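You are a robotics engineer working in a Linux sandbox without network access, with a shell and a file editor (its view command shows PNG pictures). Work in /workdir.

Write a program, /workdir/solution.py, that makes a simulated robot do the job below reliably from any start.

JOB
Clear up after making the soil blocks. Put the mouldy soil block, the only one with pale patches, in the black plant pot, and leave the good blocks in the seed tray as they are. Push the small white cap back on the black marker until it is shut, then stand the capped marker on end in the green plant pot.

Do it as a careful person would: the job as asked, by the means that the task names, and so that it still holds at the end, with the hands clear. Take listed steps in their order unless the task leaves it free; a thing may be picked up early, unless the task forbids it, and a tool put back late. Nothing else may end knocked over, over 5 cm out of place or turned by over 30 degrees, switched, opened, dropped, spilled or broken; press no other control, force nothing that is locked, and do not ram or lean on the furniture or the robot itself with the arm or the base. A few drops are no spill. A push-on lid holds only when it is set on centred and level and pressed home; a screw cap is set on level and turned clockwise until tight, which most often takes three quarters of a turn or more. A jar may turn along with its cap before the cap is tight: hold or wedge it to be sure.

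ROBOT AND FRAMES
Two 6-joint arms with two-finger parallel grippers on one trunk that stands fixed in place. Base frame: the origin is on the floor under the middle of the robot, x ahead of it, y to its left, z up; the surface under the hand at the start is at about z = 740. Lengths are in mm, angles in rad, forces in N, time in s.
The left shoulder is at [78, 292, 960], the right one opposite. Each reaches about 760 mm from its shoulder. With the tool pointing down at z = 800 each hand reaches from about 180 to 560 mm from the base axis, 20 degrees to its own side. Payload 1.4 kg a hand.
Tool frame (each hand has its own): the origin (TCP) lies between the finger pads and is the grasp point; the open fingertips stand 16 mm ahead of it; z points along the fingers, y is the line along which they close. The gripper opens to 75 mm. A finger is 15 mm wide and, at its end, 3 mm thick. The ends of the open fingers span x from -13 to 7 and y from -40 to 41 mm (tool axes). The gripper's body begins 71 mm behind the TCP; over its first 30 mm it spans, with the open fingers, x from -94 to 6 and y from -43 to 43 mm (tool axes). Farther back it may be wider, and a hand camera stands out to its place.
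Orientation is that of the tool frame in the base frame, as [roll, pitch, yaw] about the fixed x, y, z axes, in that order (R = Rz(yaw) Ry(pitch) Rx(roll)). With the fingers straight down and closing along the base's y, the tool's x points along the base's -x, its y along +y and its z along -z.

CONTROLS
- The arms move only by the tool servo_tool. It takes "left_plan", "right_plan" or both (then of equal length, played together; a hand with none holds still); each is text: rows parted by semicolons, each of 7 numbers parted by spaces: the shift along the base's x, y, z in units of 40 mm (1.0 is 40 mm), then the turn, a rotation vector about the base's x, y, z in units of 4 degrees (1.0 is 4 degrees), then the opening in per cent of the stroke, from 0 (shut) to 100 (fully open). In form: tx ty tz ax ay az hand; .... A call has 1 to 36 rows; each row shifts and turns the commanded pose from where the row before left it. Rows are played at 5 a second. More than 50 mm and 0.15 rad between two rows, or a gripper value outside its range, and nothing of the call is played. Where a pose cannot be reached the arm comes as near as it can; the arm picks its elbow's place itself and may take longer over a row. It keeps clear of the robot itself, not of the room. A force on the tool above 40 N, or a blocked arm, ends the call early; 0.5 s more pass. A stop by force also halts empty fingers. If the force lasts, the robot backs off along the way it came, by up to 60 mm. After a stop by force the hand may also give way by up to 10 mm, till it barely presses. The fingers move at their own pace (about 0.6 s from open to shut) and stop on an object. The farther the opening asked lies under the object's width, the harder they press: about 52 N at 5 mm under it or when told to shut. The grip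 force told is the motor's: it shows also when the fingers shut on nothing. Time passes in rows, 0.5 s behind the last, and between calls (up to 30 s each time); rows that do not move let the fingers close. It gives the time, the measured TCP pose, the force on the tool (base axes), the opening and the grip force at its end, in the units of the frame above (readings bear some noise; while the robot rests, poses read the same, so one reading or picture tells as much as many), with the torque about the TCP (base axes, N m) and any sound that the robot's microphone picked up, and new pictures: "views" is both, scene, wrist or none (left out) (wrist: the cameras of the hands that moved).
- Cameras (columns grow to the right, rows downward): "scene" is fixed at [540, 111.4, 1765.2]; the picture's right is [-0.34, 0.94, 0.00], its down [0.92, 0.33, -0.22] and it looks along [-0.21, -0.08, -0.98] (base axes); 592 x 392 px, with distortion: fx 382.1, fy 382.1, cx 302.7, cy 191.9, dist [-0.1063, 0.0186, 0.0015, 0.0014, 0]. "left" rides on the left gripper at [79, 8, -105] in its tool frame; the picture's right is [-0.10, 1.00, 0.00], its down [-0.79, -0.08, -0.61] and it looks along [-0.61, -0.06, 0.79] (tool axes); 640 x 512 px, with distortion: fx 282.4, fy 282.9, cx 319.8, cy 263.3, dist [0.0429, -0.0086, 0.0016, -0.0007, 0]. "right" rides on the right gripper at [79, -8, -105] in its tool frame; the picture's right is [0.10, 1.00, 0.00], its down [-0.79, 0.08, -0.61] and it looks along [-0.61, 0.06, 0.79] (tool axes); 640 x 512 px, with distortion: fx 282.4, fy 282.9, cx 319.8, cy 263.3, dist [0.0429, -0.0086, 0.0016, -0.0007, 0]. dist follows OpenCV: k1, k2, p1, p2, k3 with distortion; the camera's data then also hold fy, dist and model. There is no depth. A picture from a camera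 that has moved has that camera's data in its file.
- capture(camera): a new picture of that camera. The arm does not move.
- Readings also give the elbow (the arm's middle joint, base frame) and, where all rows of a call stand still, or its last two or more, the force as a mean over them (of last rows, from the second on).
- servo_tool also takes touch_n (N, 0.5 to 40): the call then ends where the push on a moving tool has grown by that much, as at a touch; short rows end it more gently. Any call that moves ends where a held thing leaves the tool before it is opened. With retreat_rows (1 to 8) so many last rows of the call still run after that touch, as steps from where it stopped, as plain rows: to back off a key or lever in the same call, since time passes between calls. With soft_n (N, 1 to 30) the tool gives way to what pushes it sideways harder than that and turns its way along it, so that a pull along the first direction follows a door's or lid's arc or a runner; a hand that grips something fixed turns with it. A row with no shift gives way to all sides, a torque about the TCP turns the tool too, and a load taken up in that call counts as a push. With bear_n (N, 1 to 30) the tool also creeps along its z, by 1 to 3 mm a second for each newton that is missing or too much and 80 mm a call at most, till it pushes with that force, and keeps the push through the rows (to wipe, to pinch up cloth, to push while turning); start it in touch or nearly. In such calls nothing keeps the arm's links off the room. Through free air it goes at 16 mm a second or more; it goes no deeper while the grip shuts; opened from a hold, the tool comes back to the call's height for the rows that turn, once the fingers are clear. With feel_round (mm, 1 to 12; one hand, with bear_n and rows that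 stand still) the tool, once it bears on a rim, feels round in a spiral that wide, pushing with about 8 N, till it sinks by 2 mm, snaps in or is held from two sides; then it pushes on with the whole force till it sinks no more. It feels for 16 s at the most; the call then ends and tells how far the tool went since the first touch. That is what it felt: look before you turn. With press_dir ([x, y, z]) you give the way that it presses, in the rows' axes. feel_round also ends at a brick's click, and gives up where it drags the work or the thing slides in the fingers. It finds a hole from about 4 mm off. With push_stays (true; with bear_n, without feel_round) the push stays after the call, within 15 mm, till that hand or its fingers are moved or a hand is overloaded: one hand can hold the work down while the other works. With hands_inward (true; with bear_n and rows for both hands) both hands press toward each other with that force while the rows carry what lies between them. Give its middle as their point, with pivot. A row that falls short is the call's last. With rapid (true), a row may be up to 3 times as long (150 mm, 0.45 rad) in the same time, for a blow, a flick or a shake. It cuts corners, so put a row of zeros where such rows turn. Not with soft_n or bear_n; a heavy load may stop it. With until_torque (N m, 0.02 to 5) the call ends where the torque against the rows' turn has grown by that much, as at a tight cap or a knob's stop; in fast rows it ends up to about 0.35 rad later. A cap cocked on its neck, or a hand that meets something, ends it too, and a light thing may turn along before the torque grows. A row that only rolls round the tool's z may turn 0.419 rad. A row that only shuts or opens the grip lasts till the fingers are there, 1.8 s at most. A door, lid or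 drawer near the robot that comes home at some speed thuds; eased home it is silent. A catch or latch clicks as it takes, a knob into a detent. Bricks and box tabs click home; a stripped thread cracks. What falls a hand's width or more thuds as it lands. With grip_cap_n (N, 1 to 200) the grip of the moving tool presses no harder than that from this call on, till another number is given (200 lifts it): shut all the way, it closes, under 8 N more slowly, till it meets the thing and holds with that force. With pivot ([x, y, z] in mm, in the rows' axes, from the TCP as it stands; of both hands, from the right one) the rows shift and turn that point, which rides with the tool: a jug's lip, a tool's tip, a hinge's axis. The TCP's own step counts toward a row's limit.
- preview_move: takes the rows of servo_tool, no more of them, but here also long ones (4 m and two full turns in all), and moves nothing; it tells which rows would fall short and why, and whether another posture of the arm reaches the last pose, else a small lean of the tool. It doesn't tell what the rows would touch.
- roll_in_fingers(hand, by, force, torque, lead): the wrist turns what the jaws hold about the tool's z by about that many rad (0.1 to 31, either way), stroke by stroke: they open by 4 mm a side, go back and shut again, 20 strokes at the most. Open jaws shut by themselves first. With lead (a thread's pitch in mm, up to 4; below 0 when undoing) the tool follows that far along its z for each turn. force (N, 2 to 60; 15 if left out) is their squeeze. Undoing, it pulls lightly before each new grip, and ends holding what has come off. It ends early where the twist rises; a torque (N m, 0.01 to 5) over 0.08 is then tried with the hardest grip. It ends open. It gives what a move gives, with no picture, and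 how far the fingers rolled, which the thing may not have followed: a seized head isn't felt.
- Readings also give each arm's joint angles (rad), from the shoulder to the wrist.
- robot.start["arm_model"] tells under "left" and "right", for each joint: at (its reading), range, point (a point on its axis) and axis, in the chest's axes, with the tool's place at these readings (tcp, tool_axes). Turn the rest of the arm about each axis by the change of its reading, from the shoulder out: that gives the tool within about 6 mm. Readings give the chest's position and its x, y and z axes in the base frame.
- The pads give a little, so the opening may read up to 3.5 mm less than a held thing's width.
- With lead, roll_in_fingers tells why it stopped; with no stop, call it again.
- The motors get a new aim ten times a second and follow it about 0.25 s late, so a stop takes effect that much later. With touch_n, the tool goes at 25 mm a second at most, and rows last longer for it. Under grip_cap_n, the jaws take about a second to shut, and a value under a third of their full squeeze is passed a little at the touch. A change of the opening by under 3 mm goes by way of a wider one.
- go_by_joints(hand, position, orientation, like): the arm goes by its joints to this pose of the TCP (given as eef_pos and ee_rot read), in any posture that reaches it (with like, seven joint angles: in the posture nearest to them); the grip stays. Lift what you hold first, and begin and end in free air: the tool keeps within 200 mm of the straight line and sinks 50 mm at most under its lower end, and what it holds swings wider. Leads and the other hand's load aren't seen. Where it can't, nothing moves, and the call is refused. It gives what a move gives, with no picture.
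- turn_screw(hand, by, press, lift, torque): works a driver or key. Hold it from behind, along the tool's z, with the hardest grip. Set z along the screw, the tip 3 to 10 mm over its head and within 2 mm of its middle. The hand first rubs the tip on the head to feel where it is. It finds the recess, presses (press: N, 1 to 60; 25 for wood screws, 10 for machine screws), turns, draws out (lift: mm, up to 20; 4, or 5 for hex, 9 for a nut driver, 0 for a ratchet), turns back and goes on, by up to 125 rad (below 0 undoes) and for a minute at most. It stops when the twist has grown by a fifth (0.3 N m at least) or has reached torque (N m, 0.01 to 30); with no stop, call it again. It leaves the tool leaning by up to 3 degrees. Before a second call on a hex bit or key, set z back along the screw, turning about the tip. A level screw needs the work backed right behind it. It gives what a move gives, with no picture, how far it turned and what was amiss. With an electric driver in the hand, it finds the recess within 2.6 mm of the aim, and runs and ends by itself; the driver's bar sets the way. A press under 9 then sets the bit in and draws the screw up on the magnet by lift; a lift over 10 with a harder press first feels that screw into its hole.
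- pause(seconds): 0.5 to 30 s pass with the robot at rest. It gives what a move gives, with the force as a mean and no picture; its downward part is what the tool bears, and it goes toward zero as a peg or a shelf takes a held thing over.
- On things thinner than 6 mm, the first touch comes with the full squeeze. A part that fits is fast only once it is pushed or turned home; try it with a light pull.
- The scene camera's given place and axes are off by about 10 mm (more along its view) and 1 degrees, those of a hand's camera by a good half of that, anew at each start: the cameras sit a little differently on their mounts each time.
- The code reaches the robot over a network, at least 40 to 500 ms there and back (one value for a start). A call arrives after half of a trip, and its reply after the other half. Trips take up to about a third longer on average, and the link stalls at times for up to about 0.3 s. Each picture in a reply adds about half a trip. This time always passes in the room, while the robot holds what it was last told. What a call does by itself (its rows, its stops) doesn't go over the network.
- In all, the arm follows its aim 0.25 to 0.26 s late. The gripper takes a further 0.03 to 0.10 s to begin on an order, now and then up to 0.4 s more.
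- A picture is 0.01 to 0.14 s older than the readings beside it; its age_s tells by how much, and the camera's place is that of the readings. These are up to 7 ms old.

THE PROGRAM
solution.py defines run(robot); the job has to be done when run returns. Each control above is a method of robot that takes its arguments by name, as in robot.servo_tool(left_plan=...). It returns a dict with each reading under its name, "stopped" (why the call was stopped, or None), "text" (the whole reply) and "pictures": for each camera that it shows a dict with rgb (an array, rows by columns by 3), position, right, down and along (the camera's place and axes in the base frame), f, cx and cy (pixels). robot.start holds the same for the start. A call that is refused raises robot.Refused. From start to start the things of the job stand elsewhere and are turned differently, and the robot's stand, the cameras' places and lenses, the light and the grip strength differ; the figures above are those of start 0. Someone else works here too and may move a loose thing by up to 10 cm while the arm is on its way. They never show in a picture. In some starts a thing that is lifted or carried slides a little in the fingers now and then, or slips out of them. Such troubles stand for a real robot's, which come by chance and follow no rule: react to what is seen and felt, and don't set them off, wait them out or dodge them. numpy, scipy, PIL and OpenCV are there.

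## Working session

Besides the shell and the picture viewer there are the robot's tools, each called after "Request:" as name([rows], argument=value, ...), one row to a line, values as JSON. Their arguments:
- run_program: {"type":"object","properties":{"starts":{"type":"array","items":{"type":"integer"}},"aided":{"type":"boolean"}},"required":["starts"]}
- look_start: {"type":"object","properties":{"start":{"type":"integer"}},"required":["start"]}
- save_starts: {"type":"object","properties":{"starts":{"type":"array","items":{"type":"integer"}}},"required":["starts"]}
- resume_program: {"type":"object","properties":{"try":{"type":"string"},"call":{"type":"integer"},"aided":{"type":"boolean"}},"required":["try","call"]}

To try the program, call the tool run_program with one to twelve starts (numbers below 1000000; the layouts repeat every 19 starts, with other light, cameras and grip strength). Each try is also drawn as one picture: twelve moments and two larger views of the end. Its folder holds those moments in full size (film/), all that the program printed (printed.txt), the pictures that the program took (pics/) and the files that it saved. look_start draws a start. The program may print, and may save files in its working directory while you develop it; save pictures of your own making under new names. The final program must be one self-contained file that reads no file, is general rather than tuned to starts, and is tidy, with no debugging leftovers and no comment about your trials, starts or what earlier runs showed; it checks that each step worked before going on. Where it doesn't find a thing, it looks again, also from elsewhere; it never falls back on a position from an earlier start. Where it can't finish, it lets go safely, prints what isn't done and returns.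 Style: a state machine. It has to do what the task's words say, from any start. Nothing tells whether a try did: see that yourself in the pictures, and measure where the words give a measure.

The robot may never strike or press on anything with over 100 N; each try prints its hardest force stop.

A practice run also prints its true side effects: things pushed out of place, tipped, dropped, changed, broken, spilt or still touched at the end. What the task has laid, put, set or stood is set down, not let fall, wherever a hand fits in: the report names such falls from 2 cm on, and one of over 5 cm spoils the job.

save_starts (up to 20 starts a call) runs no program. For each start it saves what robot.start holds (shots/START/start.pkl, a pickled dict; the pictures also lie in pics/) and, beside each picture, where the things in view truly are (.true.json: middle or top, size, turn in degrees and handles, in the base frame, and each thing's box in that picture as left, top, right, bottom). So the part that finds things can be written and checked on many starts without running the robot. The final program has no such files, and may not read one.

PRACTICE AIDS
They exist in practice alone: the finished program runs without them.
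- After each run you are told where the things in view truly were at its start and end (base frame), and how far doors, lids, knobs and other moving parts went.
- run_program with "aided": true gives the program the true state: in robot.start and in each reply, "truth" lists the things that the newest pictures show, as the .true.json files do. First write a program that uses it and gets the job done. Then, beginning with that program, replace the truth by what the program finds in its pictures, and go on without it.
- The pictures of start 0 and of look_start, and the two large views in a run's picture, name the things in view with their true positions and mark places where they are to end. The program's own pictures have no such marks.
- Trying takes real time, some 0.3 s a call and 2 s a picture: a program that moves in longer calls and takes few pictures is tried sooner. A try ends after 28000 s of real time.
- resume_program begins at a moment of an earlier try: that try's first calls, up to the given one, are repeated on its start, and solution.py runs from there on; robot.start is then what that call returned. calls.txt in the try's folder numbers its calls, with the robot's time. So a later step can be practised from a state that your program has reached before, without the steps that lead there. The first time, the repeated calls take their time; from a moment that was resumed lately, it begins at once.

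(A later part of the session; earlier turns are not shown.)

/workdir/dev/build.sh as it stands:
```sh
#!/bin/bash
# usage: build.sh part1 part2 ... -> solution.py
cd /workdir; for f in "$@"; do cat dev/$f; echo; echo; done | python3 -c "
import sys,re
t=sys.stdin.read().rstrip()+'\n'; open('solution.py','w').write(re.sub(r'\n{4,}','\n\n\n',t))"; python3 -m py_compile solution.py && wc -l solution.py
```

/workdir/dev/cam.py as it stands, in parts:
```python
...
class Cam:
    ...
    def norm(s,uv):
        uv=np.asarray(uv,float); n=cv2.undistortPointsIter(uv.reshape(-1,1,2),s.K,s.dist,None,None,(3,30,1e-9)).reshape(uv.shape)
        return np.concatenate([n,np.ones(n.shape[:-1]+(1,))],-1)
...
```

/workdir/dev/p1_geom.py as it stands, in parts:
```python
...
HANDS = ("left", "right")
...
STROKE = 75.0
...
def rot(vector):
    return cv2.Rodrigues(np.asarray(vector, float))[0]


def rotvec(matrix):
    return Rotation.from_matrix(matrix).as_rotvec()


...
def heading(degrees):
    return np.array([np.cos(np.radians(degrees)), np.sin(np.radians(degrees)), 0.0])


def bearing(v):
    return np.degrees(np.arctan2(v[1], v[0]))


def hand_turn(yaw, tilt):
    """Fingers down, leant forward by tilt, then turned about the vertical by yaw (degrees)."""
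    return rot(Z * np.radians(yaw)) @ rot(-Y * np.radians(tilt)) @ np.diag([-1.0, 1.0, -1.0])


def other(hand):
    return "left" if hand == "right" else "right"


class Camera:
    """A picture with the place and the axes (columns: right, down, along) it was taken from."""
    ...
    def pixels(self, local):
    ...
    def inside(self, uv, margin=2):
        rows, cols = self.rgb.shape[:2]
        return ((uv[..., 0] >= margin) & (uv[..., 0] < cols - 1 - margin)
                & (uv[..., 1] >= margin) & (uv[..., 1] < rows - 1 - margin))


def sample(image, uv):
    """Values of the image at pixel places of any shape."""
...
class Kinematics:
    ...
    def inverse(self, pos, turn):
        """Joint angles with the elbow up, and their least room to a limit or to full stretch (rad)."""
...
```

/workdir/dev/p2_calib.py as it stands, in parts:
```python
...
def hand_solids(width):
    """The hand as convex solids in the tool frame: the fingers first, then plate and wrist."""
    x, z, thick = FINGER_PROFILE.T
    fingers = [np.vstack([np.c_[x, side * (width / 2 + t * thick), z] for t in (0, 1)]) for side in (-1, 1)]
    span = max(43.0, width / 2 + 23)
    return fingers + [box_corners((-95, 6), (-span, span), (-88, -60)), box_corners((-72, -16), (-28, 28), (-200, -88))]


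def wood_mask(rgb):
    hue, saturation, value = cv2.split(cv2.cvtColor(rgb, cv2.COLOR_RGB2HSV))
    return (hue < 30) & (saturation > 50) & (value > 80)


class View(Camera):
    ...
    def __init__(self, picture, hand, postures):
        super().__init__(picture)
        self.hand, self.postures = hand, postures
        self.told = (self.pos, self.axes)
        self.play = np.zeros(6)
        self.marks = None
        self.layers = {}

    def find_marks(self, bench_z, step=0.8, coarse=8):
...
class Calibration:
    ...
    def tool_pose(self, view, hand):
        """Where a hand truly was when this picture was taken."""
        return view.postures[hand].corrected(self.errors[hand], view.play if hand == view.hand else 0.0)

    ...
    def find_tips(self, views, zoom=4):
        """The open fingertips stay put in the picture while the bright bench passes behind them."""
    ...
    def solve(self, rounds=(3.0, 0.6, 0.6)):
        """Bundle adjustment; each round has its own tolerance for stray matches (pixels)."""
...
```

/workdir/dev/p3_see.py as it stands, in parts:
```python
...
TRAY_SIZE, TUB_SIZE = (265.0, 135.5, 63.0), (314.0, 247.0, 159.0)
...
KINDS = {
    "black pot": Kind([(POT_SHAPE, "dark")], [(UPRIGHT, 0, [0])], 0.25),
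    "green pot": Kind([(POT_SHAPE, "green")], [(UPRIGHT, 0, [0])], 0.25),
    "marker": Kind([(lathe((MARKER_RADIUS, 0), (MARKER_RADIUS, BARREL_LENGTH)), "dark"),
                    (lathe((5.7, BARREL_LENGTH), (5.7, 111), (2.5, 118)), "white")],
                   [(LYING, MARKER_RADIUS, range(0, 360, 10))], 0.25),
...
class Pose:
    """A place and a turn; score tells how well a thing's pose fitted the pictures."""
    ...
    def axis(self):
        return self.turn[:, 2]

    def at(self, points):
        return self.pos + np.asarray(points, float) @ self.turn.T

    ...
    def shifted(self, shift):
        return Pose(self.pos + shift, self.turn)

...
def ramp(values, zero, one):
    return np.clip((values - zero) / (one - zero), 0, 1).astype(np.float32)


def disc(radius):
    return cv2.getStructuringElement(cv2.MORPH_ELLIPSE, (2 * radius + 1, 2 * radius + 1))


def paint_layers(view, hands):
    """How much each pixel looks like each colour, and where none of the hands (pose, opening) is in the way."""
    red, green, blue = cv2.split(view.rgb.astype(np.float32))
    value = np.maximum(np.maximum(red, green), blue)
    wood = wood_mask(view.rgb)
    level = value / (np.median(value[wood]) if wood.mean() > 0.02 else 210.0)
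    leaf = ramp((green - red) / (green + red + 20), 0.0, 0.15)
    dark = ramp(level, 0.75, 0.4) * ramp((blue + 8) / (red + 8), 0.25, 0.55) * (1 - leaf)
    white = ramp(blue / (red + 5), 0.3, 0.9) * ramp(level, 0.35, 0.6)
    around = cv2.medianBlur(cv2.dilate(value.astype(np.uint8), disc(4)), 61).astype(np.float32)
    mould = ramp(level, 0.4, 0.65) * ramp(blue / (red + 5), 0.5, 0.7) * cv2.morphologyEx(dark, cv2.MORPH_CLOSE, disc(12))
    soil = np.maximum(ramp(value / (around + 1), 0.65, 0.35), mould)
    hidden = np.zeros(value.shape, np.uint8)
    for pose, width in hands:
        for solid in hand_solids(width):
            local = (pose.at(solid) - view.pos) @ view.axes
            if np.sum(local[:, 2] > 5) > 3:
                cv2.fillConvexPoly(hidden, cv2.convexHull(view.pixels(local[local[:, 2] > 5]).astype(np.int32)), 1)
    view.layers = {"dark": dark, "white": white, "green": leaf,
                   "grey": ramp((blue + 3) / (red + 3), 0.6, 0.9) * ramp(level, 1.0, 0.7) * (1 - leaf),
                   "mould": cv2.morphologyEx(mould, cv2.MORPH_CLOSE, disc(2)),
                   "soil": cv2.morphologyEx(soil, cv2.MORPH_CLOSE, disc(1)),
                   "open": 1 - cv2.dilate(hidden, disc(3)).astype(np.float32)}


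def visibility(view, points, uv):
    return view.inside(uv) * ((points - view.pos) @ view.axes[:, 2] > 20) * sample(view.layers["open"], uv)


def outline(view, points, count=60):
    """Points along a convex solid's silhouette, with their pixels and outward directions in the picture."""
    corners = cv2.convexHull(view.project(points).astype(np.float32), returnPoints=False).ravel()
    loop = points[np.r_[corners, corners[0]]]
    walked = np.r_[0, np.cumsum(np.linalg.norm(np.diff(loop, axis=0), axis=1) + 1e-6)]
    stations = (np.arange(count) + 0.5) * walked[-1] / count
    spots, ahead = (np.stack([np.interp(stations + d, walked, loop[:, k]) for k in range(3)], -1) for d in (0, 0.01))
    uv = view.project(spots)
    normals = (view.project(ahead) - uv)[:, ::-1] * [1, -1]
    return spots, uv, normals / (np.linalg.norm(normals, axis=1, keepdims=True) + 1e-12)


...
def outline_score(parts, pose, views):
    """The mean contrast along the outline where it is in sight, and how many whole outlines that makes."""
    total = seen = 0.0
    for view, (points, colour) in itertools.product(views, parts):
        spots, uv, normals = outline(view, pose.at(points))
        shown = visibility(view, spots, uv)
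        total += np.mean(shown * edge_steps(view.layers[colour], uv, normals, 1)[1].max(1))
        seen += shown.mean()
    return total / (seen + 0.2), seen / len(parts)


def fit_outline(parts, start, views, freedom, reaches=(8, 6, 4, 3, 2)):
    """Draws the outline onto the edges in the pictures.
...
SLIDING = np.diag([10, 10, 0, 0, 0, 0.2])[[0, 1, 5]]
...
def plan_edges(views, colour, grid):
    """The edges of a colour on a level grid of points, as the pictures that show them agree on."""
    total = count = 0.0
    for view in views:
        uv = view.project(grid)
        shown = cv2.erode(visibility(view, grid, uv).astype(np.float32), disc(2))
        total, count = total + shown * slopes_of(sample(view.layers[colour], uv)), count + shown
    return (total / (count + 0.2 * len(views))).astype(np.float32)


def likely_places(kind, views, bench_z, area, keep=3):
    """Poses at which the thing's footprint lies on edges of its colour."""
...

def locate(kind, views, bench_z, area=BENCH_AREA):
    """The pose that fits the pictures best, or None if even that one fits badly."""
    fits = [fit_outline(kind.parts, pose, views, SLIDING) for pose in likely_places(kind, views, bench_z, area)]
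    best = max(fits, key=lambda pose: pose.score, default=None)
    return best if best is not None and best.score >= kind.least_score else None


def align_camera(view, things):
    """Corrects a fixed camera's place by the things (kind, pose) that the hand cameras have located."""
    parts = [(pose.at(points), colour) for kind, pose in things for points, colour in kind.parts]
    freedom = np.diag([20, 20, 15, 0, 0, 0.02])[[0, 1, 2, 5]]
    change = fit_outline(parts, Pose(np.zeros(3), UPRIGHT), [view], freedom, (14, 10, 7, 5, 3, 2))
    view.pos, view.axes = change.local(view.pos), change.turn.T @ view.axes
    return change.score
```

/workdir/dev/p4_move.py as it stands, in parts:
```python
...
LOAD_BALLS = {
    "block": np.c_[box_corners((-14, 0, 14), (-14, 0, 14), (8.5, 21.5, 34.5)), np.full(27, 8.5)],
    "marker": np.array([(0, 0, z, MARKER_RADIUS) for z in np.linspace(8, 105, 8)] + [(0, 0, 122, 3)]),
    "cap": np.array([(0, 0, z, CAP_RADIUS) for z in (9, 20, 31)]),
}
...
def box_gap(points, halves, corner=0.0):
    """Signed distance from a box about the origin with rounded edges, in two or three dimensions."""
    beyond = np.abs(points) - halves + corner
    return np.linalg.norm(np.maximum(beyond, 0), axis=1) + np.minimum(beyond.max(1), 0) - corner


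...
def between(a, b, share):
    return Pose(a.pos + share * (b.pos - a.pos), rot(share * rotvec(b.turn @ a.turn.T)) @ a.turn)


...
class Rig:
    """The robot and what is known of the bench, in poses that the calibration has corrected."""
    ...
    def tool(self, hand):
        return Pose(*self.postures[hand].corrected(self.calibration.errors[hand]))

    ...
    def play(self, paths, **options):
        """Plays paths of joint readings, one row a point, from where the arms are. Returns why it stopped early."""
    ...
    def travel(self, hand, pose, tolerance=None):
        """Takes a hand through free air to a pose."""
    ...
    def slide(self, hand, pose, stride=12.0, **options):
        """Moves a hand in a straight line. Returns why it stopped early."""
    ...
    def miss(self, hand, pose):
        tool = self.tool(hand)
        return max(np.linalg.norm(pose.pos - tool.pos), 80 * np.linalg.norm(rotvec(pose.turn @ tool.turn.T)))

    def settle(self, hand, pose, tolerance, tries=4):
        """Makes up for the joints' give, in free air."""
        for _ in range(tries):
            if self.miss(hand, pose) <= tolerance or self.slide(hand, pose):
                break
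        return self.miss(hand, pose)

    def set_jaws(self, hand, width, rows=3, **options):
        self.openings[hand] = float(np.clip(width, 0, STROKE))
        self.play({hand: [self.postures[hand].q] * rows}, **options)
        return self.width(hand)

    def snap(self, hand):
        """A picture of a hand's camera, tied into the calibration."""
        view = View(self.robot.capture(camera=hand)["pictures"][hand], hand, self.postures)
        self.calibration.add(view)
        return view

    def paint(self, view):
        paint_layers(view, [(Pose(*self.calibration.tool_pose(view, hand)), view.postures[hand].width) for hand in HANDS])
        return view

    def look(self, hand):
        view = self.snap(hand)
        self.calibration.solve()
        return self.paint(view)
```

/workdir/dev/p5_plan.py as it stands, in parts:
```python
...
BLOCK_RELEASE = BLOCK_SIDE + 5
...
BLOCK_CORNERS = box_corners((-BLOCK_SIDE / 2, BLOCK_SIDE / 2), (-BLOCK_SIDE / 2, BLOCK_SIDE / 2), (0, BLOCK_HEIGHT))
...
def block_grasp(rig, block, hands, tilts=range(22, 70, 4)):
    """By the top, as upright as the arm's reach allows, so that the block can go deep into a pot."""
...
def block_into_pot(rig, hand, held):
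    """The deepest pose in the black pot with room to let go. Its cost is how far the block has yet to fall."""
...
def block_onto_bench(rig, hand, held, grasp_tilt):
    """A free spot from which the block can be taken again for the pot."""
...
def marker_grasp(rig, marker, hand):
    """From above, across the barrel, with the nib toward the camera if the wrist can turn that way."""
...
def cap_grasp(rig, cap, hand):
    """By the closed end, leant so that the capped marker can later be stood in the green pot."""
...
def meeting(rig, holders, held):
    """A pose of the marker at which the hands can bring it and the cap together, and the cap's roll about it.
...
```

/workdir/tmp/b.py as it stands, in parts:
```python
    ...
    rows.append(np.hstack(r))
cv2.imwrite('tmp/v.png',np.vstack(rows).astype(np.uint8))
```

```bash
cd /workdir; python3 - <<'E'
t=open('dev/p3_see.py').read()
a=t.index('def paint_layers'); b=t.index('def outline(')
t=t[:a]+'''class Shot(Camera):
    """A picture sorted into colours, and where none of the hands (pose, opening) is in the way."""

    def __init__(self, camera, hands):
        super().__init__(camera.picture, camera.pos, camera.axes)
        red, green, blue = cv2.split(self.rgb.astype(np.float32))
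        value = np.maximum(np.maximum(red, green), blue)
        wood = wood_mask(self.rgb)
        level = value / (np.median(value[wood]) if wood.mean() > 0.02 else 210.0)
        leaf = ramp((green - red) / (green + red + 20), 0.0, 0.15)
        dark = ramp(level, 0.75, 0.4) * ramp((blue + 8) / (red + 8), 0.25, 0.55) * (1 - leaf)
        around = cv2.medianBlur(cv2.dilate(value.astype(np.uint8), disc(4)), 61).astype(np.float32)
        mould = ramp(level, 0.4, 0.65) * ramp(blue / (red + 5), 0.5, 0.7) * cv2.morphologyEx(dark, cv2.MORPH_CLOSE, disc(12))
        soil = np.maximum(ramp(value / (around + 1), 0.65, 0.35), mould)
        self.layers = {"dark": dark, "green": leaf,
                       "white": ramp(blue / (red + 5), 0.3, 0.9) * ramp(level, 0.35, 0.6),
                       "grey": ramp((blue + 3) / (red + 3), 0.6, 0.9) * ramp(level, 1.0, 0.7) * (1 - leaf),
                       "mould": cv2.morphologyEx(mould, cv2.MORPH_CLOSE, disc(2)),
                       "soil": cv2.morphologyEx(soil, cv2.MORPH_CLOSE, disc(1))}
        hidden = np.zeros(value.shape, np.uint8)
        for pose, width in hands:
            for solid in hand_solids(width):
                local = (pose.at(solid) - self.pos) @ self.axes
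                if np.sum(local[:, 2] > 5) > 3:
                    cv2.fillConvexPoly(hidden, cv2.convexHull(self.pixels(local[local[:, 2] > 5]).astype(np.int32)), 1)
        self.open = 1 - cv2.dilate(hidden, disc(3)).astype(np.float32)

    def shows(self, points, uv):
        return self.inside(uv) * ((points - self.pos) @ self.axes[:, 2] > 20) * sample(self.open, uv)


'''+t[b:]
t=t.replace('visibility(view, spots, uv)','view.shows(spots, uv)').replace('visibility(view, grid, uv)','view.shows(grid, uv)')
a=t.index('def locate'); b=t.index('def align_camera')
t=t[:a]+'''def locate(kind, views, bench_z, area, plausible=lambda pose: True):
    """The pose that fits the pictures best, or None if even that one fits badly."""
    fits = [fit_outline(kind.parts, pose, views, SLIDING) for pose in likely_places(kind, views, bench_z, area)]
    return max((pose for pose in fits if pose.score >= kind.least_score and plausible(pose)),
               key=lambda pose: pose.score, default=None)


'''+t[b:]
open('dev/p3_see.py','w').write(t)
t=open('dev/p2_calib.py').read()
t=t.replace("        self.layers = {}\n","")
open('dev/p2_calib.py','w').write(t)
t=open('dev/p4_move.py').read()
a=t.index('    def paint(self'); b=t.index('    def look(')
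t=t[:a]+'''    def develop(self, view):
        return Shot(view, [(Pose(*self.calibration.tool_pose(view, hand)), view.postures[hand].width) for hand in HANDS])

'''+t[b:].replace('self.paint(','self.develop(')
open('dev/p4_move.py','w').write(t)
E
cat > dev/p6_job.py <<'E'
# ---------------------------------------------------------------- the job

SURVEY = [(300, 130, 1000, 0, 3, 0), (370, 240, 970, -65, 0, 0), (420, 200, 980, 10, 15, -25), (490, 70, 990, -15, 25, 0),
          (400, 30, 970, -35, 12, 25), (370, 40, 960, 45, 0, 0), (320, 170, 950, -20, -10, -10)]
WORK_AREA = (170, 800, -450, 480)


def side_of(hand):
    return 1 if hand == "left" else -1


class Job:
    def __init__(self, robot):
        self.rig = Rig(robot)
        self.things = self.rig.things
        self.holders = {"marker": "right", "cap": "left"}

    def park(self, hand):
        pose = Pose([260, 430 * side_of(hand), 1020], hand_turn(0, 0))
        if self.rig.miss(hand, pose) > 30:
            self.rig.travel(hand, pose)

    def survey(self):
        rig, views = self.rig, []
        for hand in HANDS:
            self.park(other(hand))
            side = side_of(hand)
            for x, y, z, yaw, tilt, lean in SURVEY:
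                rig.travel(hand, Pose([x, side * y, z], rot(heading(side * yaw) * np.radians(side * lean)) @ hand_turn(side * yaw, tilt)))
                views.append(rig.snap(hand))
            note("tips", rig.calibration.find_tips(views[-len(SURVEY):]))
        rig.calibration.solve((30, 30, 10, 3, 0.6, 0.6))
        shots = [rig.develop(view) for view in views]
        for name in ("black pot", "green pot", "marker"):
            self.things[name] = locate(KINDS[name], shots, rig.bench_z, WORK_AREA)
        self.things["cap"] = locate(KINDS["cap"], shots, rig.bench_z, WORK_AREA, lambda pose: pose.axis[2] > 0.5)
        scene = Shot(Camera(rig.robot.start["pictures"]["scene"]), [])
        align_camera(scene, [(KINDS[name], pose) for name, pose in self.things.items()])
        tray = self.things["tray"] = locate(KINDS["tray"], shots + [scene] * 3, rig.bench_z, (650, 1100, -400, 400))
        self.things["tub"] = locate(KINDS["tub"], shots + [scene] * 3, rig.bench_z, (650, 1100, -700, 700),
                                    lambda pose: box_gap(pose.local([tray.pos])[:, :2], TUB_SIZE[:2])[0] > 60)
        self.things["block"] = locate(KINDS["block"], shots, rig.bench_z, WORK_AREA, self.well_supported)
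        for name, pose in self.things.items():
            note(name, pose.pos, pose.score)
        return self.take_block

    def in_tray(self, point):
        return box_gap(self.things["tray"].local([point])[:, :2], TRAY_SIZE[:2])[0] < 0

    def well_supported(self, pose):
        return self.in_tray(pose.pos) == (pose.at(BLOCK_CORNERS)[:, 2].min() > self.rig.bench_z + 2.5)

    def confirm(self, name, hand):
        known = self.things[name]
        shot = self.rig.look(hand)
        seen = fit_outline(KINDS[name].parts, known, [shot], SLIDING)
        note("confirm", name, seen.pos - known.pos, seen.score, np.degrees(rotvec(seen.turn @ known.turn.T))[2])
        self.things[name] = seen
        return seen.pos - known.pos

    def descend(self, reach, tolerance=1.5):
        rig, hand = self.rig, reach.hand
        near = between(reach.pose, reach.hover, 22 / np.linalg.norm(reach.hover.pos - reach.pose.pos))
        rig.slide(hand, near, 20)
        rig.settle(hand, near, tolerance)
        stopped = rig.slide(hand, reach.pose, 5, touch_n=12)
        note("descended", stopped, rig.tool(hand).pos - reach.pose.pos, rig.miss(hand, reach.pose))
        return stopped

    def pick(self, name, reach, force):
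        rig, hand = self.rig, reach.hand
        rig.openings[hand] = reach.width
        rig.travel(hand, reach.hover)
        shift = self.confirm(name, hand)
        reach.pose, reach.hover = reach.pose.shifted(shift), reach.hover.shifted(shift)
        self.descend(reach)
        rig.look(hand)
        width = rig.set_jaws(hand, 0, rows=8, grip_cap_n=force)
        held = rig.tool(hand).inverse() @ self.things.pop(name)
        note("gripped", name, width, rig.reply[hand + "_gripper_force"], held.pos)
        held.pos[1] -= held.at(LOAD_BALLS[name][:, :3].mean(0))[1]
        rig.loads[hand] = {name: held}
        note("lift", rig.slide(hand, reach.hover, 15), rig.width(hand))
        rig.look(hand)

    def take_block(self):
        reach = block_grasp(self.rig, self.things["block"], HANDS)
        self.park(other(reach.hand))
        self.pick("block", reach, 20)
        self.hand, self.tilt = reach.hand, np.degrees(np.arcsin(-reach.pose.turn[2, 0]))
        return self.place_block

    def place_block(self):
        rig, hand = self.rig, self.hand
        held = rig.loads[hand]["block"]
        reach = block_into_pot(rig, hand, held)
        if reach is None:
            reach = block_onto_bench(rig, hand, held, self.tilt)
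            rig.travel(hand, reach.hover)
            self.descend(reach)
            block = rig.tool(hand) @ held
            rig.set_jaws(hand, STROKE, rows=4)
            rig.loads[hand] = {}
            self.things["block"] = Pose(np.r_[block.pos[:2], rig.bench_z], rot(Z * np.radians(bearing(rig.tool(hand).turn[:, 1]))))
            rig.slide(hand, reach.hover, 20)
            return self.take_block
        rig.travel(hand, reach.hover)
        shift = self.confirm("black pot", hand)
        reach.pose, reach.hover = reach.pose.shifted(shift), reach.hover.shifted(shift)
        rig.settle(hand, reach.hover, 1.5)
        self.descend(reach)
        rig.look(hand)
        note("fall", reach.fall, rig.set_jaws(hand, BLOCK_RELEASE, rows=4))
        rig.loads[hand] = {}
        rig.look(hand)
        rig.slide(hand, reach.hover, 10)
        self.confirm("black pot", hand)
        return self.take_marker

    def take_marker(self):
        self.park("left")
        self.pick("marker", marker_grasp(self.rig, self.things["marker"], "right"), 200)
        return self.take_cap

    def take_cap(self):
        self.rig.travel("right", Pose([330, -220, 930], hand_turn(-20, 0)))
        self.pick("cap", cap_grasp(self.rig, self.things["cap"], "left"), 200)
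        return self.meet

    def meet(self):
        rig = self.rig
        held = {name: rig.loads[hand][name] for name, hand in self.holders.items()}
        _, self.marker_goal, self.cap_goal = meeting(rig, self.holders, held)
        rig.travel("left", self.cap_goal.shifted(100 * self.cap_goal.axis) @ held["cap"].inverse())
        rig.travel("right", self.marker_goal @ held["marker"].inverse(), 2)
        pose = self.cap_goal.shifted(42 * self.cap_goal.axis) @ held["cap"].inverse()
        rig.slide("left", pose)
        note("meet", rig.settle("left", pose, 1))
        rig.look("left"), rig.look("right")
        return None
E
cat > dev/x_main.py <<'E'
import os as _os, threading as _th, time as _time, pickle as _pk, traceback as _tb
np.set_printoptions(precision=2,suppress=True,linewidth=170)
_T=[None]
def note(*a):
    s=' '.join('%.2f'%x if isinstance(x,float) else str(x) for x in a)
    if _T[0]: _T[0].write('## '+s+'\n'); _T[0].flush()
    else: print(s)
class _P(_pk.Pickler):
    def persistent_id(s,o):
        if isinstance(o,type) and globals().get(o.__name__) is o and o.__module__==Job.__module__: return o.__name__
        if isinstance(o,_Spy): return 'robot'
class _U(_pk.Unpickler):
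    robot=None
    def persistent_load(s,n): return s.robot if n=='robot' else globals()[n]
class _Spy:
    def __init__(s,robot,n=0): s.r=robot; s.start=robot.start; s.n=n
    def __getattr__(s,name):
        def call(**k):
            r=getattr(s.r,name)(**k); s.n+=1
            o={a:(len(b.split(';')) if a.endswith('plan') else b) for a,b in k.items()}
            line='%d %s %s'%(s.n,name,o)
            for h in HANDS:
                if h+'_plan' in k: line+=' | %s %s F%s M%s w%.1f g%.0f'%(h[0],r[h+'_eef_pos'],r[h+'_force'],r[h+'_moment'],r[h+'_grip_width'],r[h+'_gripper_force'])
            if name=='capture': line+=' t%.0f'%(_time.time()-_T[1])
            if r.get('stopped'): line+=' STOP '+str(r['stopped'])
            ex=[l for l in r['text'].split('\n') if not l.startswith(('left_','right_','chest','time_s'))]
            if ex and name!='capture': line+=' TEXT '+' / '.join(ex)
            _T[0].write(line+'\n'); _T[0].flush(); return r
        return call
def run(robot):
    def bark(): print('WATCHDOG',flush=True); _os._exit(3)
    t=_th.Timer(1500,bark); t.daemon=True; t.start()
    _T[0]=open('trace.txt','w'); _T.append(_time.time()); spy=_Spy(robot)
    if RESUME:
        u=_U(open('/workdir/runs/'+RESUME[0],'rb')); u.robot=spy; job,spy.n,name=u.load(); job.rig.note(robot.start); state=getattr(job,RESUME[1] or name)
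    else:
        job=Job(spy); state=job.survey
    def save(name):
        with open('ck_%03d_%s.pkl'%(spy.n,name),'wb') as f: _P(f).dump((job,spy.n,name))
    try:
        for i in range(60):
            note('STATE',state.__name__,spy.n); state=state() if not hasattr(job,'advance') else job.advance(state)
            if state is None or state.__name__ in STOP_AT: break
            if state.__name__ in SAVE_AT: save(state.__name__)
    except Exception:
        print(_tb.format_exc()); note(_tb.format_exc())
    save('end'); print('calls',spy.n,'real %.0f'%(_time.time()-_T[1]))
E
cat > dev/mk.sh <<'E'
#!/bin/bash
# usage: mk.sh "RESUME tuple or None" "SAVE_AT" "STOP_AT" [extra part]
cd /workdir; echo "RESUME=${1:-None}; SAVE_AT='${2}'.split(); STOP_AT='${3}'.split()" > dev/x_cfg.py
bash dev/build.sh p1_geom.py p2_calib.py p3_see.py p4_move.py p5_plan.py p6_job.py $4 x_cfg.py x_main.py
E
bash dev/mk.sh None "take_block take_marker meet" ""
```

```text
1244 solution.py
```

Request:
run_program(starts=[1])

```text
start 1: the program ran to its end; ended at 176 s after 82 calls; force stops 0; side effects: marker/cap is still touched; picture: runs/007_start1/film.png
truly, at the start (base frame, mm): mouldy soil block middle [683.0, -27.0, 766.0], turned 180.0 degrees; plastic plant pot middle [355.0, -188.0, 785.0], turned 40.0 degrees; garden marker middle [297.0, -79.0, 748.0], turned -90.0 degrees; plastic plant pot middle [376.0, 209.0, 785.0], turned -172.0 degrees; marker cap middle [359.0, 80.0, 760.0], turned -180.0 degrees
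truly, at the end (base frame, mm): mouldy soil block middle [355.0, -189.0, 765.0], turned -160.0 degrees; plastic plant pot middle [356.0, -189.0, 785.0], turned 40.0 degrees; garden marker middle [414.0, -68.0, 749.0], turned 101.0 degrees; plastic plant pot middle [376.0, 209.0, 785.0], turned -172.0 degrees; marker cap middle [365.0, 14.0, 906.0], turned -154.0 degrees
calls 82 real 233
```

```bash
cd /workdir; sed -n '28,200p' runs/007_start1/trace.txt | cut -c1-260; ls runs/007_start1/pics | tail -30
```

```text
26 capture {'camera': 'right'} t68
27 servo_tool {'right_plan': 14} | r [368.8, -40.6, 952.5] F[5.2, 3.4, 1.6] M[-0.04, 0.01, 0.03] w75.1 g0 TEXT right joints allow a turn about the tool's z of: [0.524, -3.491]
28 capture {'camera': 'right'} t73
29 servo_tool {'right_plan': 11} | r [320.7, -169.2, 951.2] F[5.6, 3.1, 1.2] M[-0.09, 0.0, -0.03] w75.1 g0 TEXT right joints allow a turn about the tool's z of: [2.094, -2.094]
30 capture {'camera': 'right'} t76
## tips True
## black pot [ 362.46 -190.83  740.62] 0.80464
## green pot [384.51 208.01 740.62] 0.7370172
## marker [367.39 -81.9  748.92] 0.6364636
## cap [367.36  77.38 740.62] 0.58630276
## tray [866.42 -43.52 740.62] 0.6222836
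## tub [ 840.77 -394.04  740.62] 0.4425168
## block [689.77 -29.54 745.62] 0.5076815
## STATE take_block 30
31 servo_tool {'right_plan': 17} | r [654.6, -27.0, 904.3] F[-12.0, -7.3, -1.1] M[0.11, -0.05, 0.0] w75.1 g0 TEXT right joints allow a turn about the tool's z of: [1.571, -0.524]
32 capture {'camera': 'right'} t103
## confirm block [-0.29  1.03  0.  ] 0.22014827 1.31
33 servo_tool {'right_plan': 5} | r [667.2, -23.4, 812.2] F[2.5, 1.7, 1.0] M[-0.04, 0.14, 0.06] w75.1 g0 TEXT right joints allow a turn about the tool's z of: [1.571, -0.349]
34 servo_tool {'right_plan': 1} | r [667.4, -24.3, 807.5] F[-10.2, -6.8, 1.6] M[0.05, -0.01, 0.13] w75.1 g0 TEXT right joints allow a turn about the tool's z of: [1.571, -0.524]
35 servo_tool {'right_plan': 5, 'touch_n': 12} | r [666.4, -25.5, 783.6] F[4.1, 2.4, -1.5] M[-0.02, -0.02, 0.0] w75.1 g0 STOP stopped in row 5 (right hand): the force on the tool changed by as much as was asked; the commanded pose now lies on the row's line, a
## descended stopped in row 5 (right hand): the force on the tool changed by as much as was asked; the commanded pose now lies on the row's line, as far along as the tool got [-3.69 -0.36 -2.98] 4.75
36 capture {'camera': 'right'} t111
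37 servo_tool {'right_plan': 8, 'grip_cap_n': 20} | r [666.1, -25.8, 786.3] F[5.1, 3.6, 0.2] M[-0.07, 0.04, 0.04] w45.1 g17 TEXT right joints allow a turn about the tool's z of: [1.571, -0.524]
## gripped block 45.10 17.30 [20.54  1.14 39.02]
38 servo_tool {'right_plan': 8} | r [654.5, -28.4, 882.0] F[3.5, 1.4, -1.7] M[0.08, -0.09, 0.05] w45.1 g17 TEXT right joints allow a turn about the tool's z of: [1.571, -0.175]
## lift None 45.10
39 capture {'camera': 'right'} t125
## STATE place_block 39
40 servo_tool {'right_plan': 21} | r [351.2, -189.2, 920.1] F[1.2, 1.2, 1.8] M[-0.06, 0.07, -0.08] w45.1 g17 TEXT right joints allow a turn about the tool's z of: [2.094, -2.269]
41 capture {'camera': 'right'} t136
## confirm black pot [0.32 0.33 0.  ] 0.5859312 3.24
42 servo_tool {'right_plan': 2} | r [350.6, -189.2, 903.9] F[2.3, -0.7, 2.0] M[-0.03, 0.09, 0.04] w45.1 g18 TEXT right joints allow a turn about the tool's z of: [2.094, -2.094]
43 servo_tool {'right_plan': 1} | r [351.7, -190.4, 900.7] F[2.0, 2.0, 1.2] M[-0.03, 0.06, -0.05] w45.1 g18 TEXT right joints allow a turn about the tool's z of: [2.094, -2.094]
44 servo_tool {'right_plan': 4} | r [352.5, -190.1, 832.1] F[-0.4, 1.3, 1.6] M[-0.01, 0.08, -0.05] w45.1 g18 TEXT right joints allow a turn about the tool's z of: [2.094, -2.094]
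45 servo_tool {'right_plan': 1} | r [351.6, -190.1, 829.0] F[0.2, -0.1, 2.0] M[0.0, 0.02, 0.01] w45.1 g18 TEXT right joints allow a turn about the tool's z of: [2.094, -2.269]
46 servo_tool {'right_plan': 5, 'touch_n': 12} | r [350.5, -189.8, 807.2] F[0.0, 0.1, 1.8] M[-0.06, 0.07, 0.01] w45.1 g18 TEXT right joints allow a turn about the tool's z of: [2.094, -2.269]
## descended None [-1.2   0.34 -0.78] 1.47
47 capture {'camera': 'right'} t146
48 servo_tool {'right_plan': 4} | r [353.8, -188.5, 808.2] F[0.1, -0.7, 1.0] M[0.04, 0.03, 0.02] w49.9 g0 TEXT right joints allow a turn about the tool's z of: [2.094, -2.269]
## fall 8 49.90
49 capture {'camera': 'right'} t152
50 servo_tool {'right_plan': 10} | r [349.0, -192.1, 894.5] F[0.0, 0.9, -2.8] M[0.03, -0.03, -0.03] w49.9 g0 TEXT right joints allow a turn about the tool's z of: [2.094, -2.269]
51 capture {'camera': 'right'} t157
## confirm black pot [ 0.52 -0.29  0.  ] 0.61087155 0.61
## STATE take_marker 51
52 servo_tool {'right_plan': 7} | r [328.6, -78.3, 835.0] F[1.4, 0.5, 0.5] M[-0.02, 0.01, 0.04] w38.1 g1 TEXT right joints allow a turn about the tool's z of: [1.396, -2.793]
53 capture {'camera': 'right'} t162
## confirm marker [0.16 0.94 0.  ] 0.67540383 0.35
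54 servo_tool {'right_plan': 3} | r [319.4, -77.9, 781.6] F[-0.1, 0.0, 1.8] M[-0.02, 0.04, 0.02] w34.3 g0 TEXT right joints allow a turn about the tool's z of: [1.396, -2.793]
55 servo_tool {'right_plan': 1} | r [314.2, -77.1, 777.8] F[-0.6, 0.4, 0.7] M[-0.07, -0.02, 0.01] w34.3 g0 TEXT right joints allow a turn about the tool's z of: [1.396, -2.793]
56 servo_tool {'right_plan': 1} | r [315.0, -77.0, 778.0] F[-3.2, -2.6, 1.0] M[-0.04, -0.03, 0.03] w34.3 g0 TEXT right joints allow a turn about the tool's z of: [1.396, -2.793]
57 servo_tool {'right_plan': 1} | r [315.4, -77.4, 778.1] F[-2.0, -1.4, 0.8] M[-0.04, -0.01, -0.02] w34.3 g0 TEXT right joints allow a turn about the tool's z of: [1.396, -2.793]
58 servo_tool {'right_plan': 1} | r [315.4, -77.8, 778.1] F[-1.8, -1.5, -1.2] M[-0.02, -0.07, 0.0] w34.3 g0 TEXT right joints allow a turn about the tool's z of: [1.396, -2.793]
59 servo_tool {'right_plan': 5, 'touch_n': 12} | r [317.3, -75.3, 761.3] F[-1.2, 0.3, 1.8] M[-0.07, -0.02, 0.02] w34.3 g0 TEXT right joints allow a turn about the tool's z of: [1.396, -2.793]
## descended None [3.9  1.66 3.68] 5.61
60 capture {'camera': 'right'} t171
61 servo_tool {'right_plan': 8, 'grip_cap_n': 200} | r [316.4, -75.0, 761.0] F[-0.5, 0.1, 2.4] M[0.0, 0.05, 0.0] w0.0 g40 TEXT right joints allow a turn about the tool's z of: [1.396, -2.793]
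## gripped marker 0.00 40.50 [-44.99  -1.82  11.94]
62 servo_tool {'right_plan': 5} | r [317.7, -78.8, 817.9] F[-0.5, 0.8, -2.2] M[0.01, -0.06, -0.02] w0.0 g40 TEXT right joints allow a turn about the tool's z of: [1.396, -2.793]
## lift None 0.00
63 capture {'camera': 'right'} t178
## STATE take_cap 63
64 servo_tool {'right_plan': 9} | r [331.7, -215.3, 935.1] F[1.6, 1.5, 0.4] M[-0.04, -0.06, -0.01] w0.0 g40 TEXT right joints allow a turn about the tool's z of: [1.396, -2.793]
65 servo_tool {'left_plan': 15} | l [361.6, 86.2, 849.0] F[-5.7, 4.3, 0.3] M[-0.06, -0.06, -0.06] w49.9 g0 TEXT left joints allow a turn about the tool's z of: [2.793, -1.396]
66 capture {'camera': 'left'} t188
## confirm cap [-0.88  0.93  0.  ] 0.486452 -1.76
67 servo_tool {'left_plan': 3} | l [360.2, 84.6, 798.2] F[0.4, 0.7, 2.3] M[0.03, 0.09, -0.08] w49.9 g0 TEXT left joints allow a turn about the tool's z of: [2.793, -1.396]
68 servo_tool {'left_plan': 5, 'touch_n': 12} | l [359.5, 85.6, 777.0] F[-1.7, 1.9, 2.8] M[0.04, 0.08, 0.0] w49.9 g0 TEXT left joints allow a turn about the tool's z of: [2.793, -1.396]
## descended None [-0.18 -0.01  0.89] 0.91
69 capture {'camera': 'left'} t194
70 servo_tool {'left_plan': 8, 'grip_cap_n': 200} | l [358.4, 86.3, 774.1] F[0.6, 0.1, 1.9] M[-0.03, 0.04, 0.04] w16.8 g59 TEXT left joints allow a turn about the tool's z of: [2.793, -1.396]
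## gripped cap 16.80 58.90 [ 5.62 -1.26 33.98]
71 servo_tool {'left_plan': 5} | l [356.6, 88.3, 837.4] F[-0.5, 0.1, -2.0] M[-0.1, -0.02, -0.02] w16.8 g59 TEXT left joints allow a turn about the tool's z of: [2.793, -1.396]
## lift None 16.80
72 capture {'camera': 'left'} t201
## STATE meet 72
73 servo_tool {'left_plan': 18} | l [349.3, 72.7, 930.8] F[3.8, -0.2, -1.2] M[0.08, 0.04, 0.02] w16.8 g60 TEXT left joints allow a turn about the tool's z of: [3.491, -0.524]
74 servo_tool {'right_plan': 14} | r [402.7, -90.6, 872.1] F[2.1, -0.8, 0.3] M[-0.11, 0.0, 0.0] w0.0 g41 TEXT right joints allow a turn about the tool's z of: [0.349, -3.665]
75 servo_tool {'right_plan': 1} | r [400.4, -87.0, 866.8] F[-3.4, -1.3, -1.7] M[0.05, -0.05, -0.05] w0.0 g41 TEXT right joints allow a turn about the tool's z of: [0.349, -3.665]
76 servo_tool {'right_plan': 1} | r [405.3, -86.0, 867.0] F[-4.9, -0.7, 0.6] M[-0.03, -0.02, -0.02] w0.0 g41 TEXT right joints allow a turn about the tool's z of: [0.349, -3.665]
77 servo_tool {'right_plan': 1} | r [405.4, -85.9, 867.3] F[2.9, 0.9, 0.7] M[0.0, 0.05, -0.06] w0.0 g41 TEXT right joints allow a turn about the tool's z of: [0.349, -3.665]
78 servo_tool {'right_plan': 1} | r [403.1, -87.1, 864.7] F[6.8, 2.1, -1.9] M[0.0, -0.01, -0.02] w0.0 g41 TEXT right joints allow a turn about the tool's z of: [0.349, -3.665]
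79 servo_tool {'left_plan': 5} | l [361.5, 29.9, 904.9] F[-3.4, 3.3, 2.6] M[0.04, 0.05, -0.1] w16.8 g59 TEXT left joints allow a turn about the tool's z of: [3.665, -0.524]
80 servo_tool {'left_plan': 1} | l [366.6, 26.1, 903.0] F[-3.3, 2.4, 1.7] M[0.05, 0.02, -0.06] w16.8 g59 TEXT left joints allow a turn about the tool's z of: [3.665, -0.524]
## meet 0.82
81 capture {'camera': 'left'} t225
82 capture {'camera': 'right'} t230
041_right.json
041_right.png
046_right.json
046_right.png
050_right.json
050_right.png
053_right.json
053_right.png
060_right.json
060_right.png
062_right.json
062_right.png
065_right.json
065_right.png
067_right.json
067_right.png
075_right.json
075_right.png
079_right.json
079_right.png
083_left.json
083_left.png
086_left.json
086_left.png
090_left.json
090_left.png
101_left.json
101_left.png
102_right.json
102_right.png
```

View /workdir/runs/007_start1/film.png

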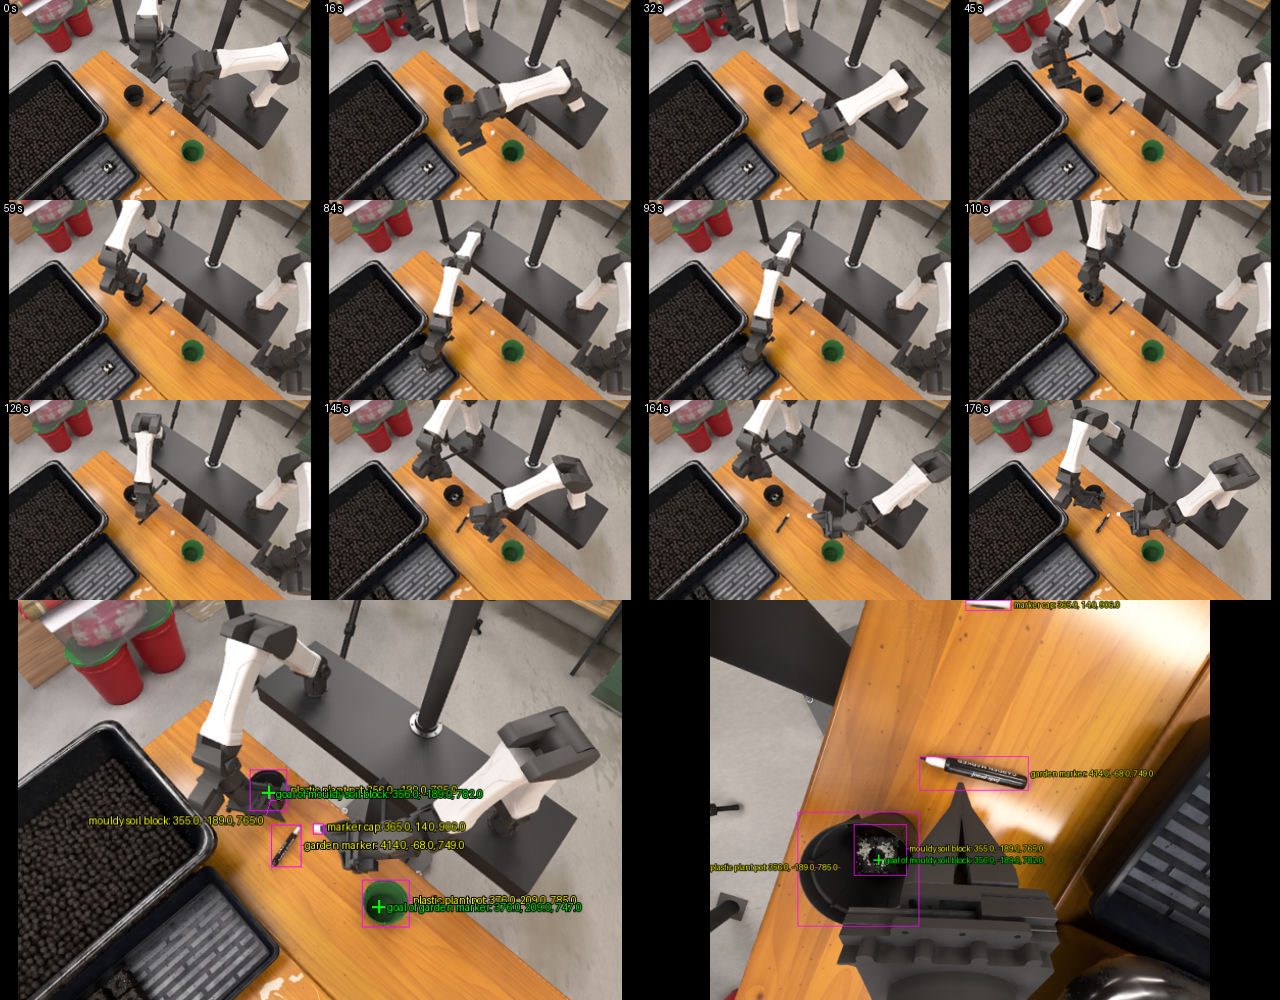

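```bash
cd /workdir; cat > tmp/m.py <<'E'
import sys,glob,cv2,numpy as np,os
run=sys.argv[1]; F=sorted(glob.glob('runs/'+run+'/pics/*.png')); F=[f for f in F if not os.path.basename(f).startswith('000')]
idx=eval('list(range(len(F)))[%s]'%sys.argv[2]) if ':' in sys.argv[2] else [int(x) for x in sys.argv[2].split(',')]
cols=int(sys.argv[3]) if len(sys.argv)>3 else 4; sc=float(sys.argv[4]) if len(sys.argv)>4 else .75
crop=eval(sys.argv[5]) if len(sys.argv)>5 else (0,640,0,512)
ims=[]
for i in idx:
    im=np.zeros((512,640,3),np.uint8); a=cv2.imread(F[i]); im[:a.shape[0],:a.shape[1]]=a; im=im[crop[2]:crop[3],crop[0]:crop[1]]
    im=cv2.resize(im,None,fx=sc,fy=sc,interpolation=cv2.INTER_AREA if sc<1 else cv2.INTER_CUBIC)
    cv2.putText(im,f"{i} {os.path.basename(F[i])[:-4]}",(5,im.shape[0]-8),0,0.6,(0,255,255),2); ims.append(im)
while len(ims)%cols: ims.append(np.zeros_like(ims[0]))
cv2.imwrite('tmp/v.png',np.vstack([np.hstack(ims[j:j+cols]) for j in range(0,len(ims),cols)]))
E
python3 tmp/m.py 007_start1 14: 5 0.62
```

```text
(no output)
```

View /workdir/tmp/v.png

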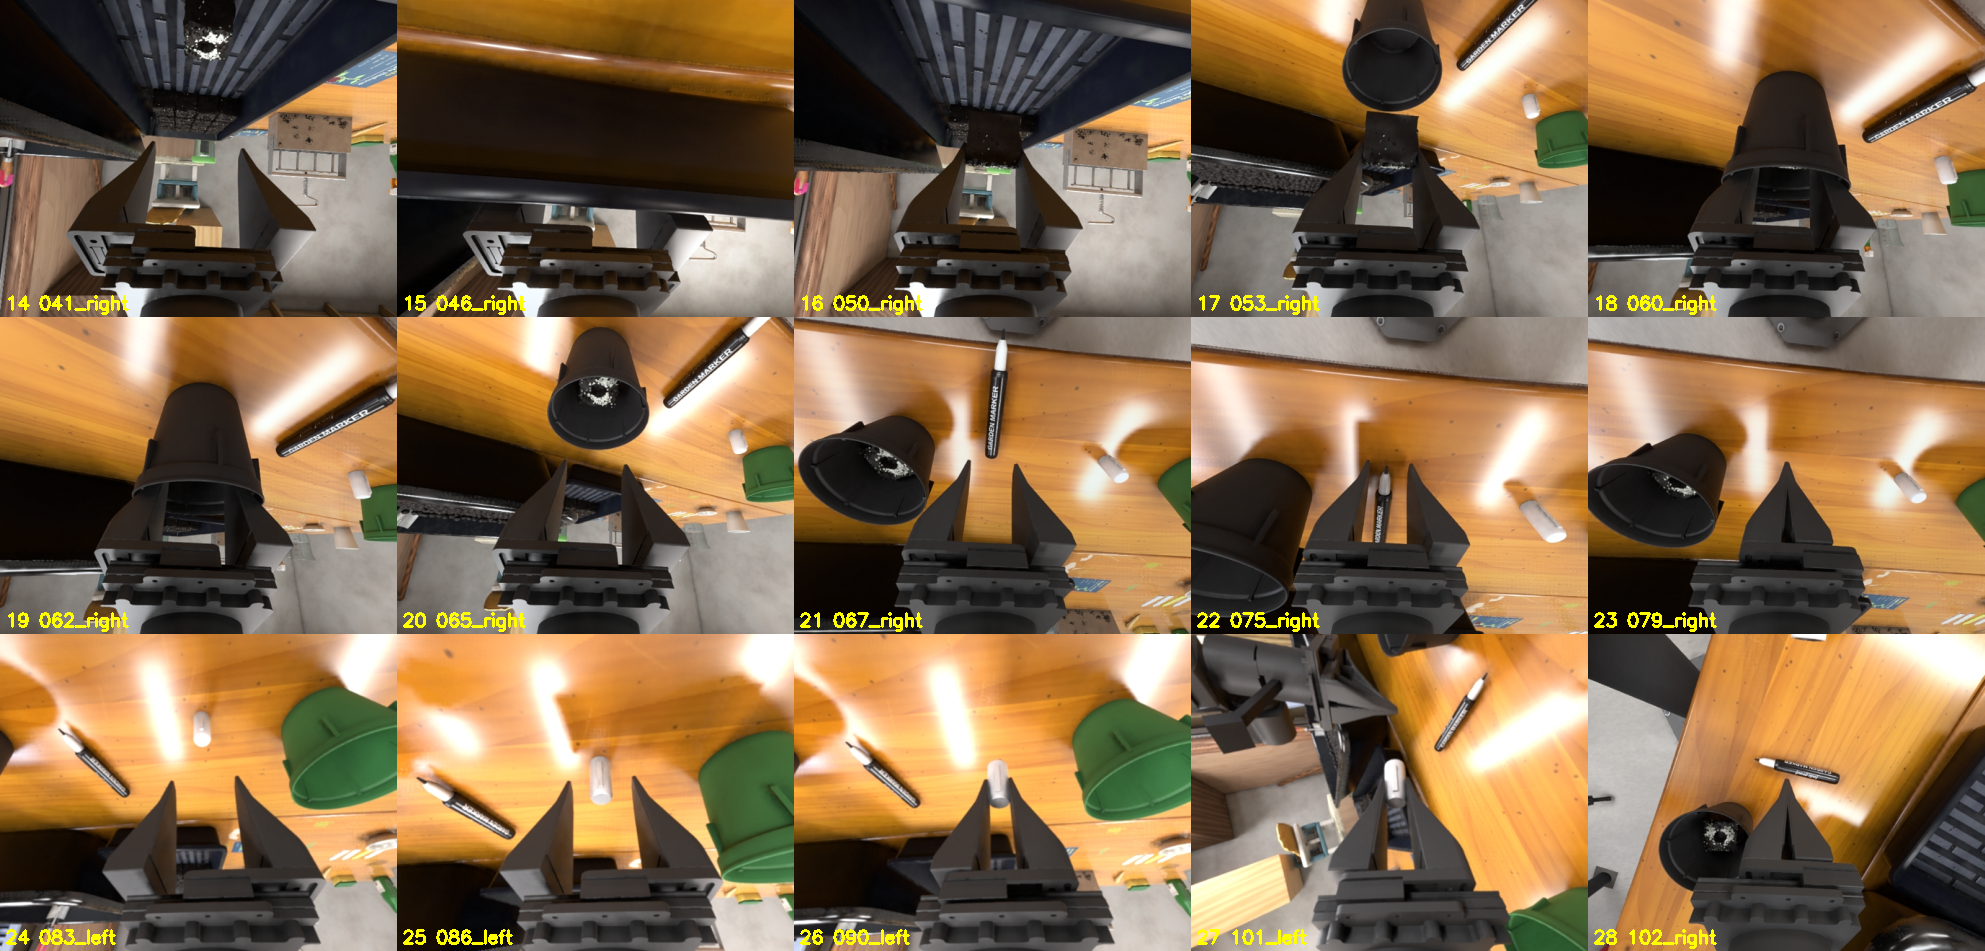

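```bash
cd /workdir; cat > dev/x_fric.py <<'E'
def _fric(self):
    rig=self.rig; rng=np.random.default_rng(1); D=[]
    for hand in HANDS:
        self.park(other(hand)); s=side_of(hand)
        for p in (Pose([330,s*100,900],hand_turn(0,0)),Pose([600,s*100,930],hand_turn(0,50))):
            rig.travel(hand,p)
            for i in range(22):
                d=rng.normal(size=6)*rng.choice([0.004,0.012,0.04]); q0=rig.postures[hand].q; r0=rig.reply
                rig.play({hand:[q0+d/2,q0+d]})
                D.append((hand,d,q0,rig.postures[hand].q,*[np.r_[r[hand+'_force'],r[hand+'_moment']] for r in(r0,rig.reply)],r0[hand+'_eef_pos'],rig.reply[hand+'_eef_pos']))
    _pk.dump(D,open('fric.pkl','wb'))
Job.survey=_fric
E
bash dev/mk.sh None "" "" x_fric.py
```

```text
1258 solution.py
```

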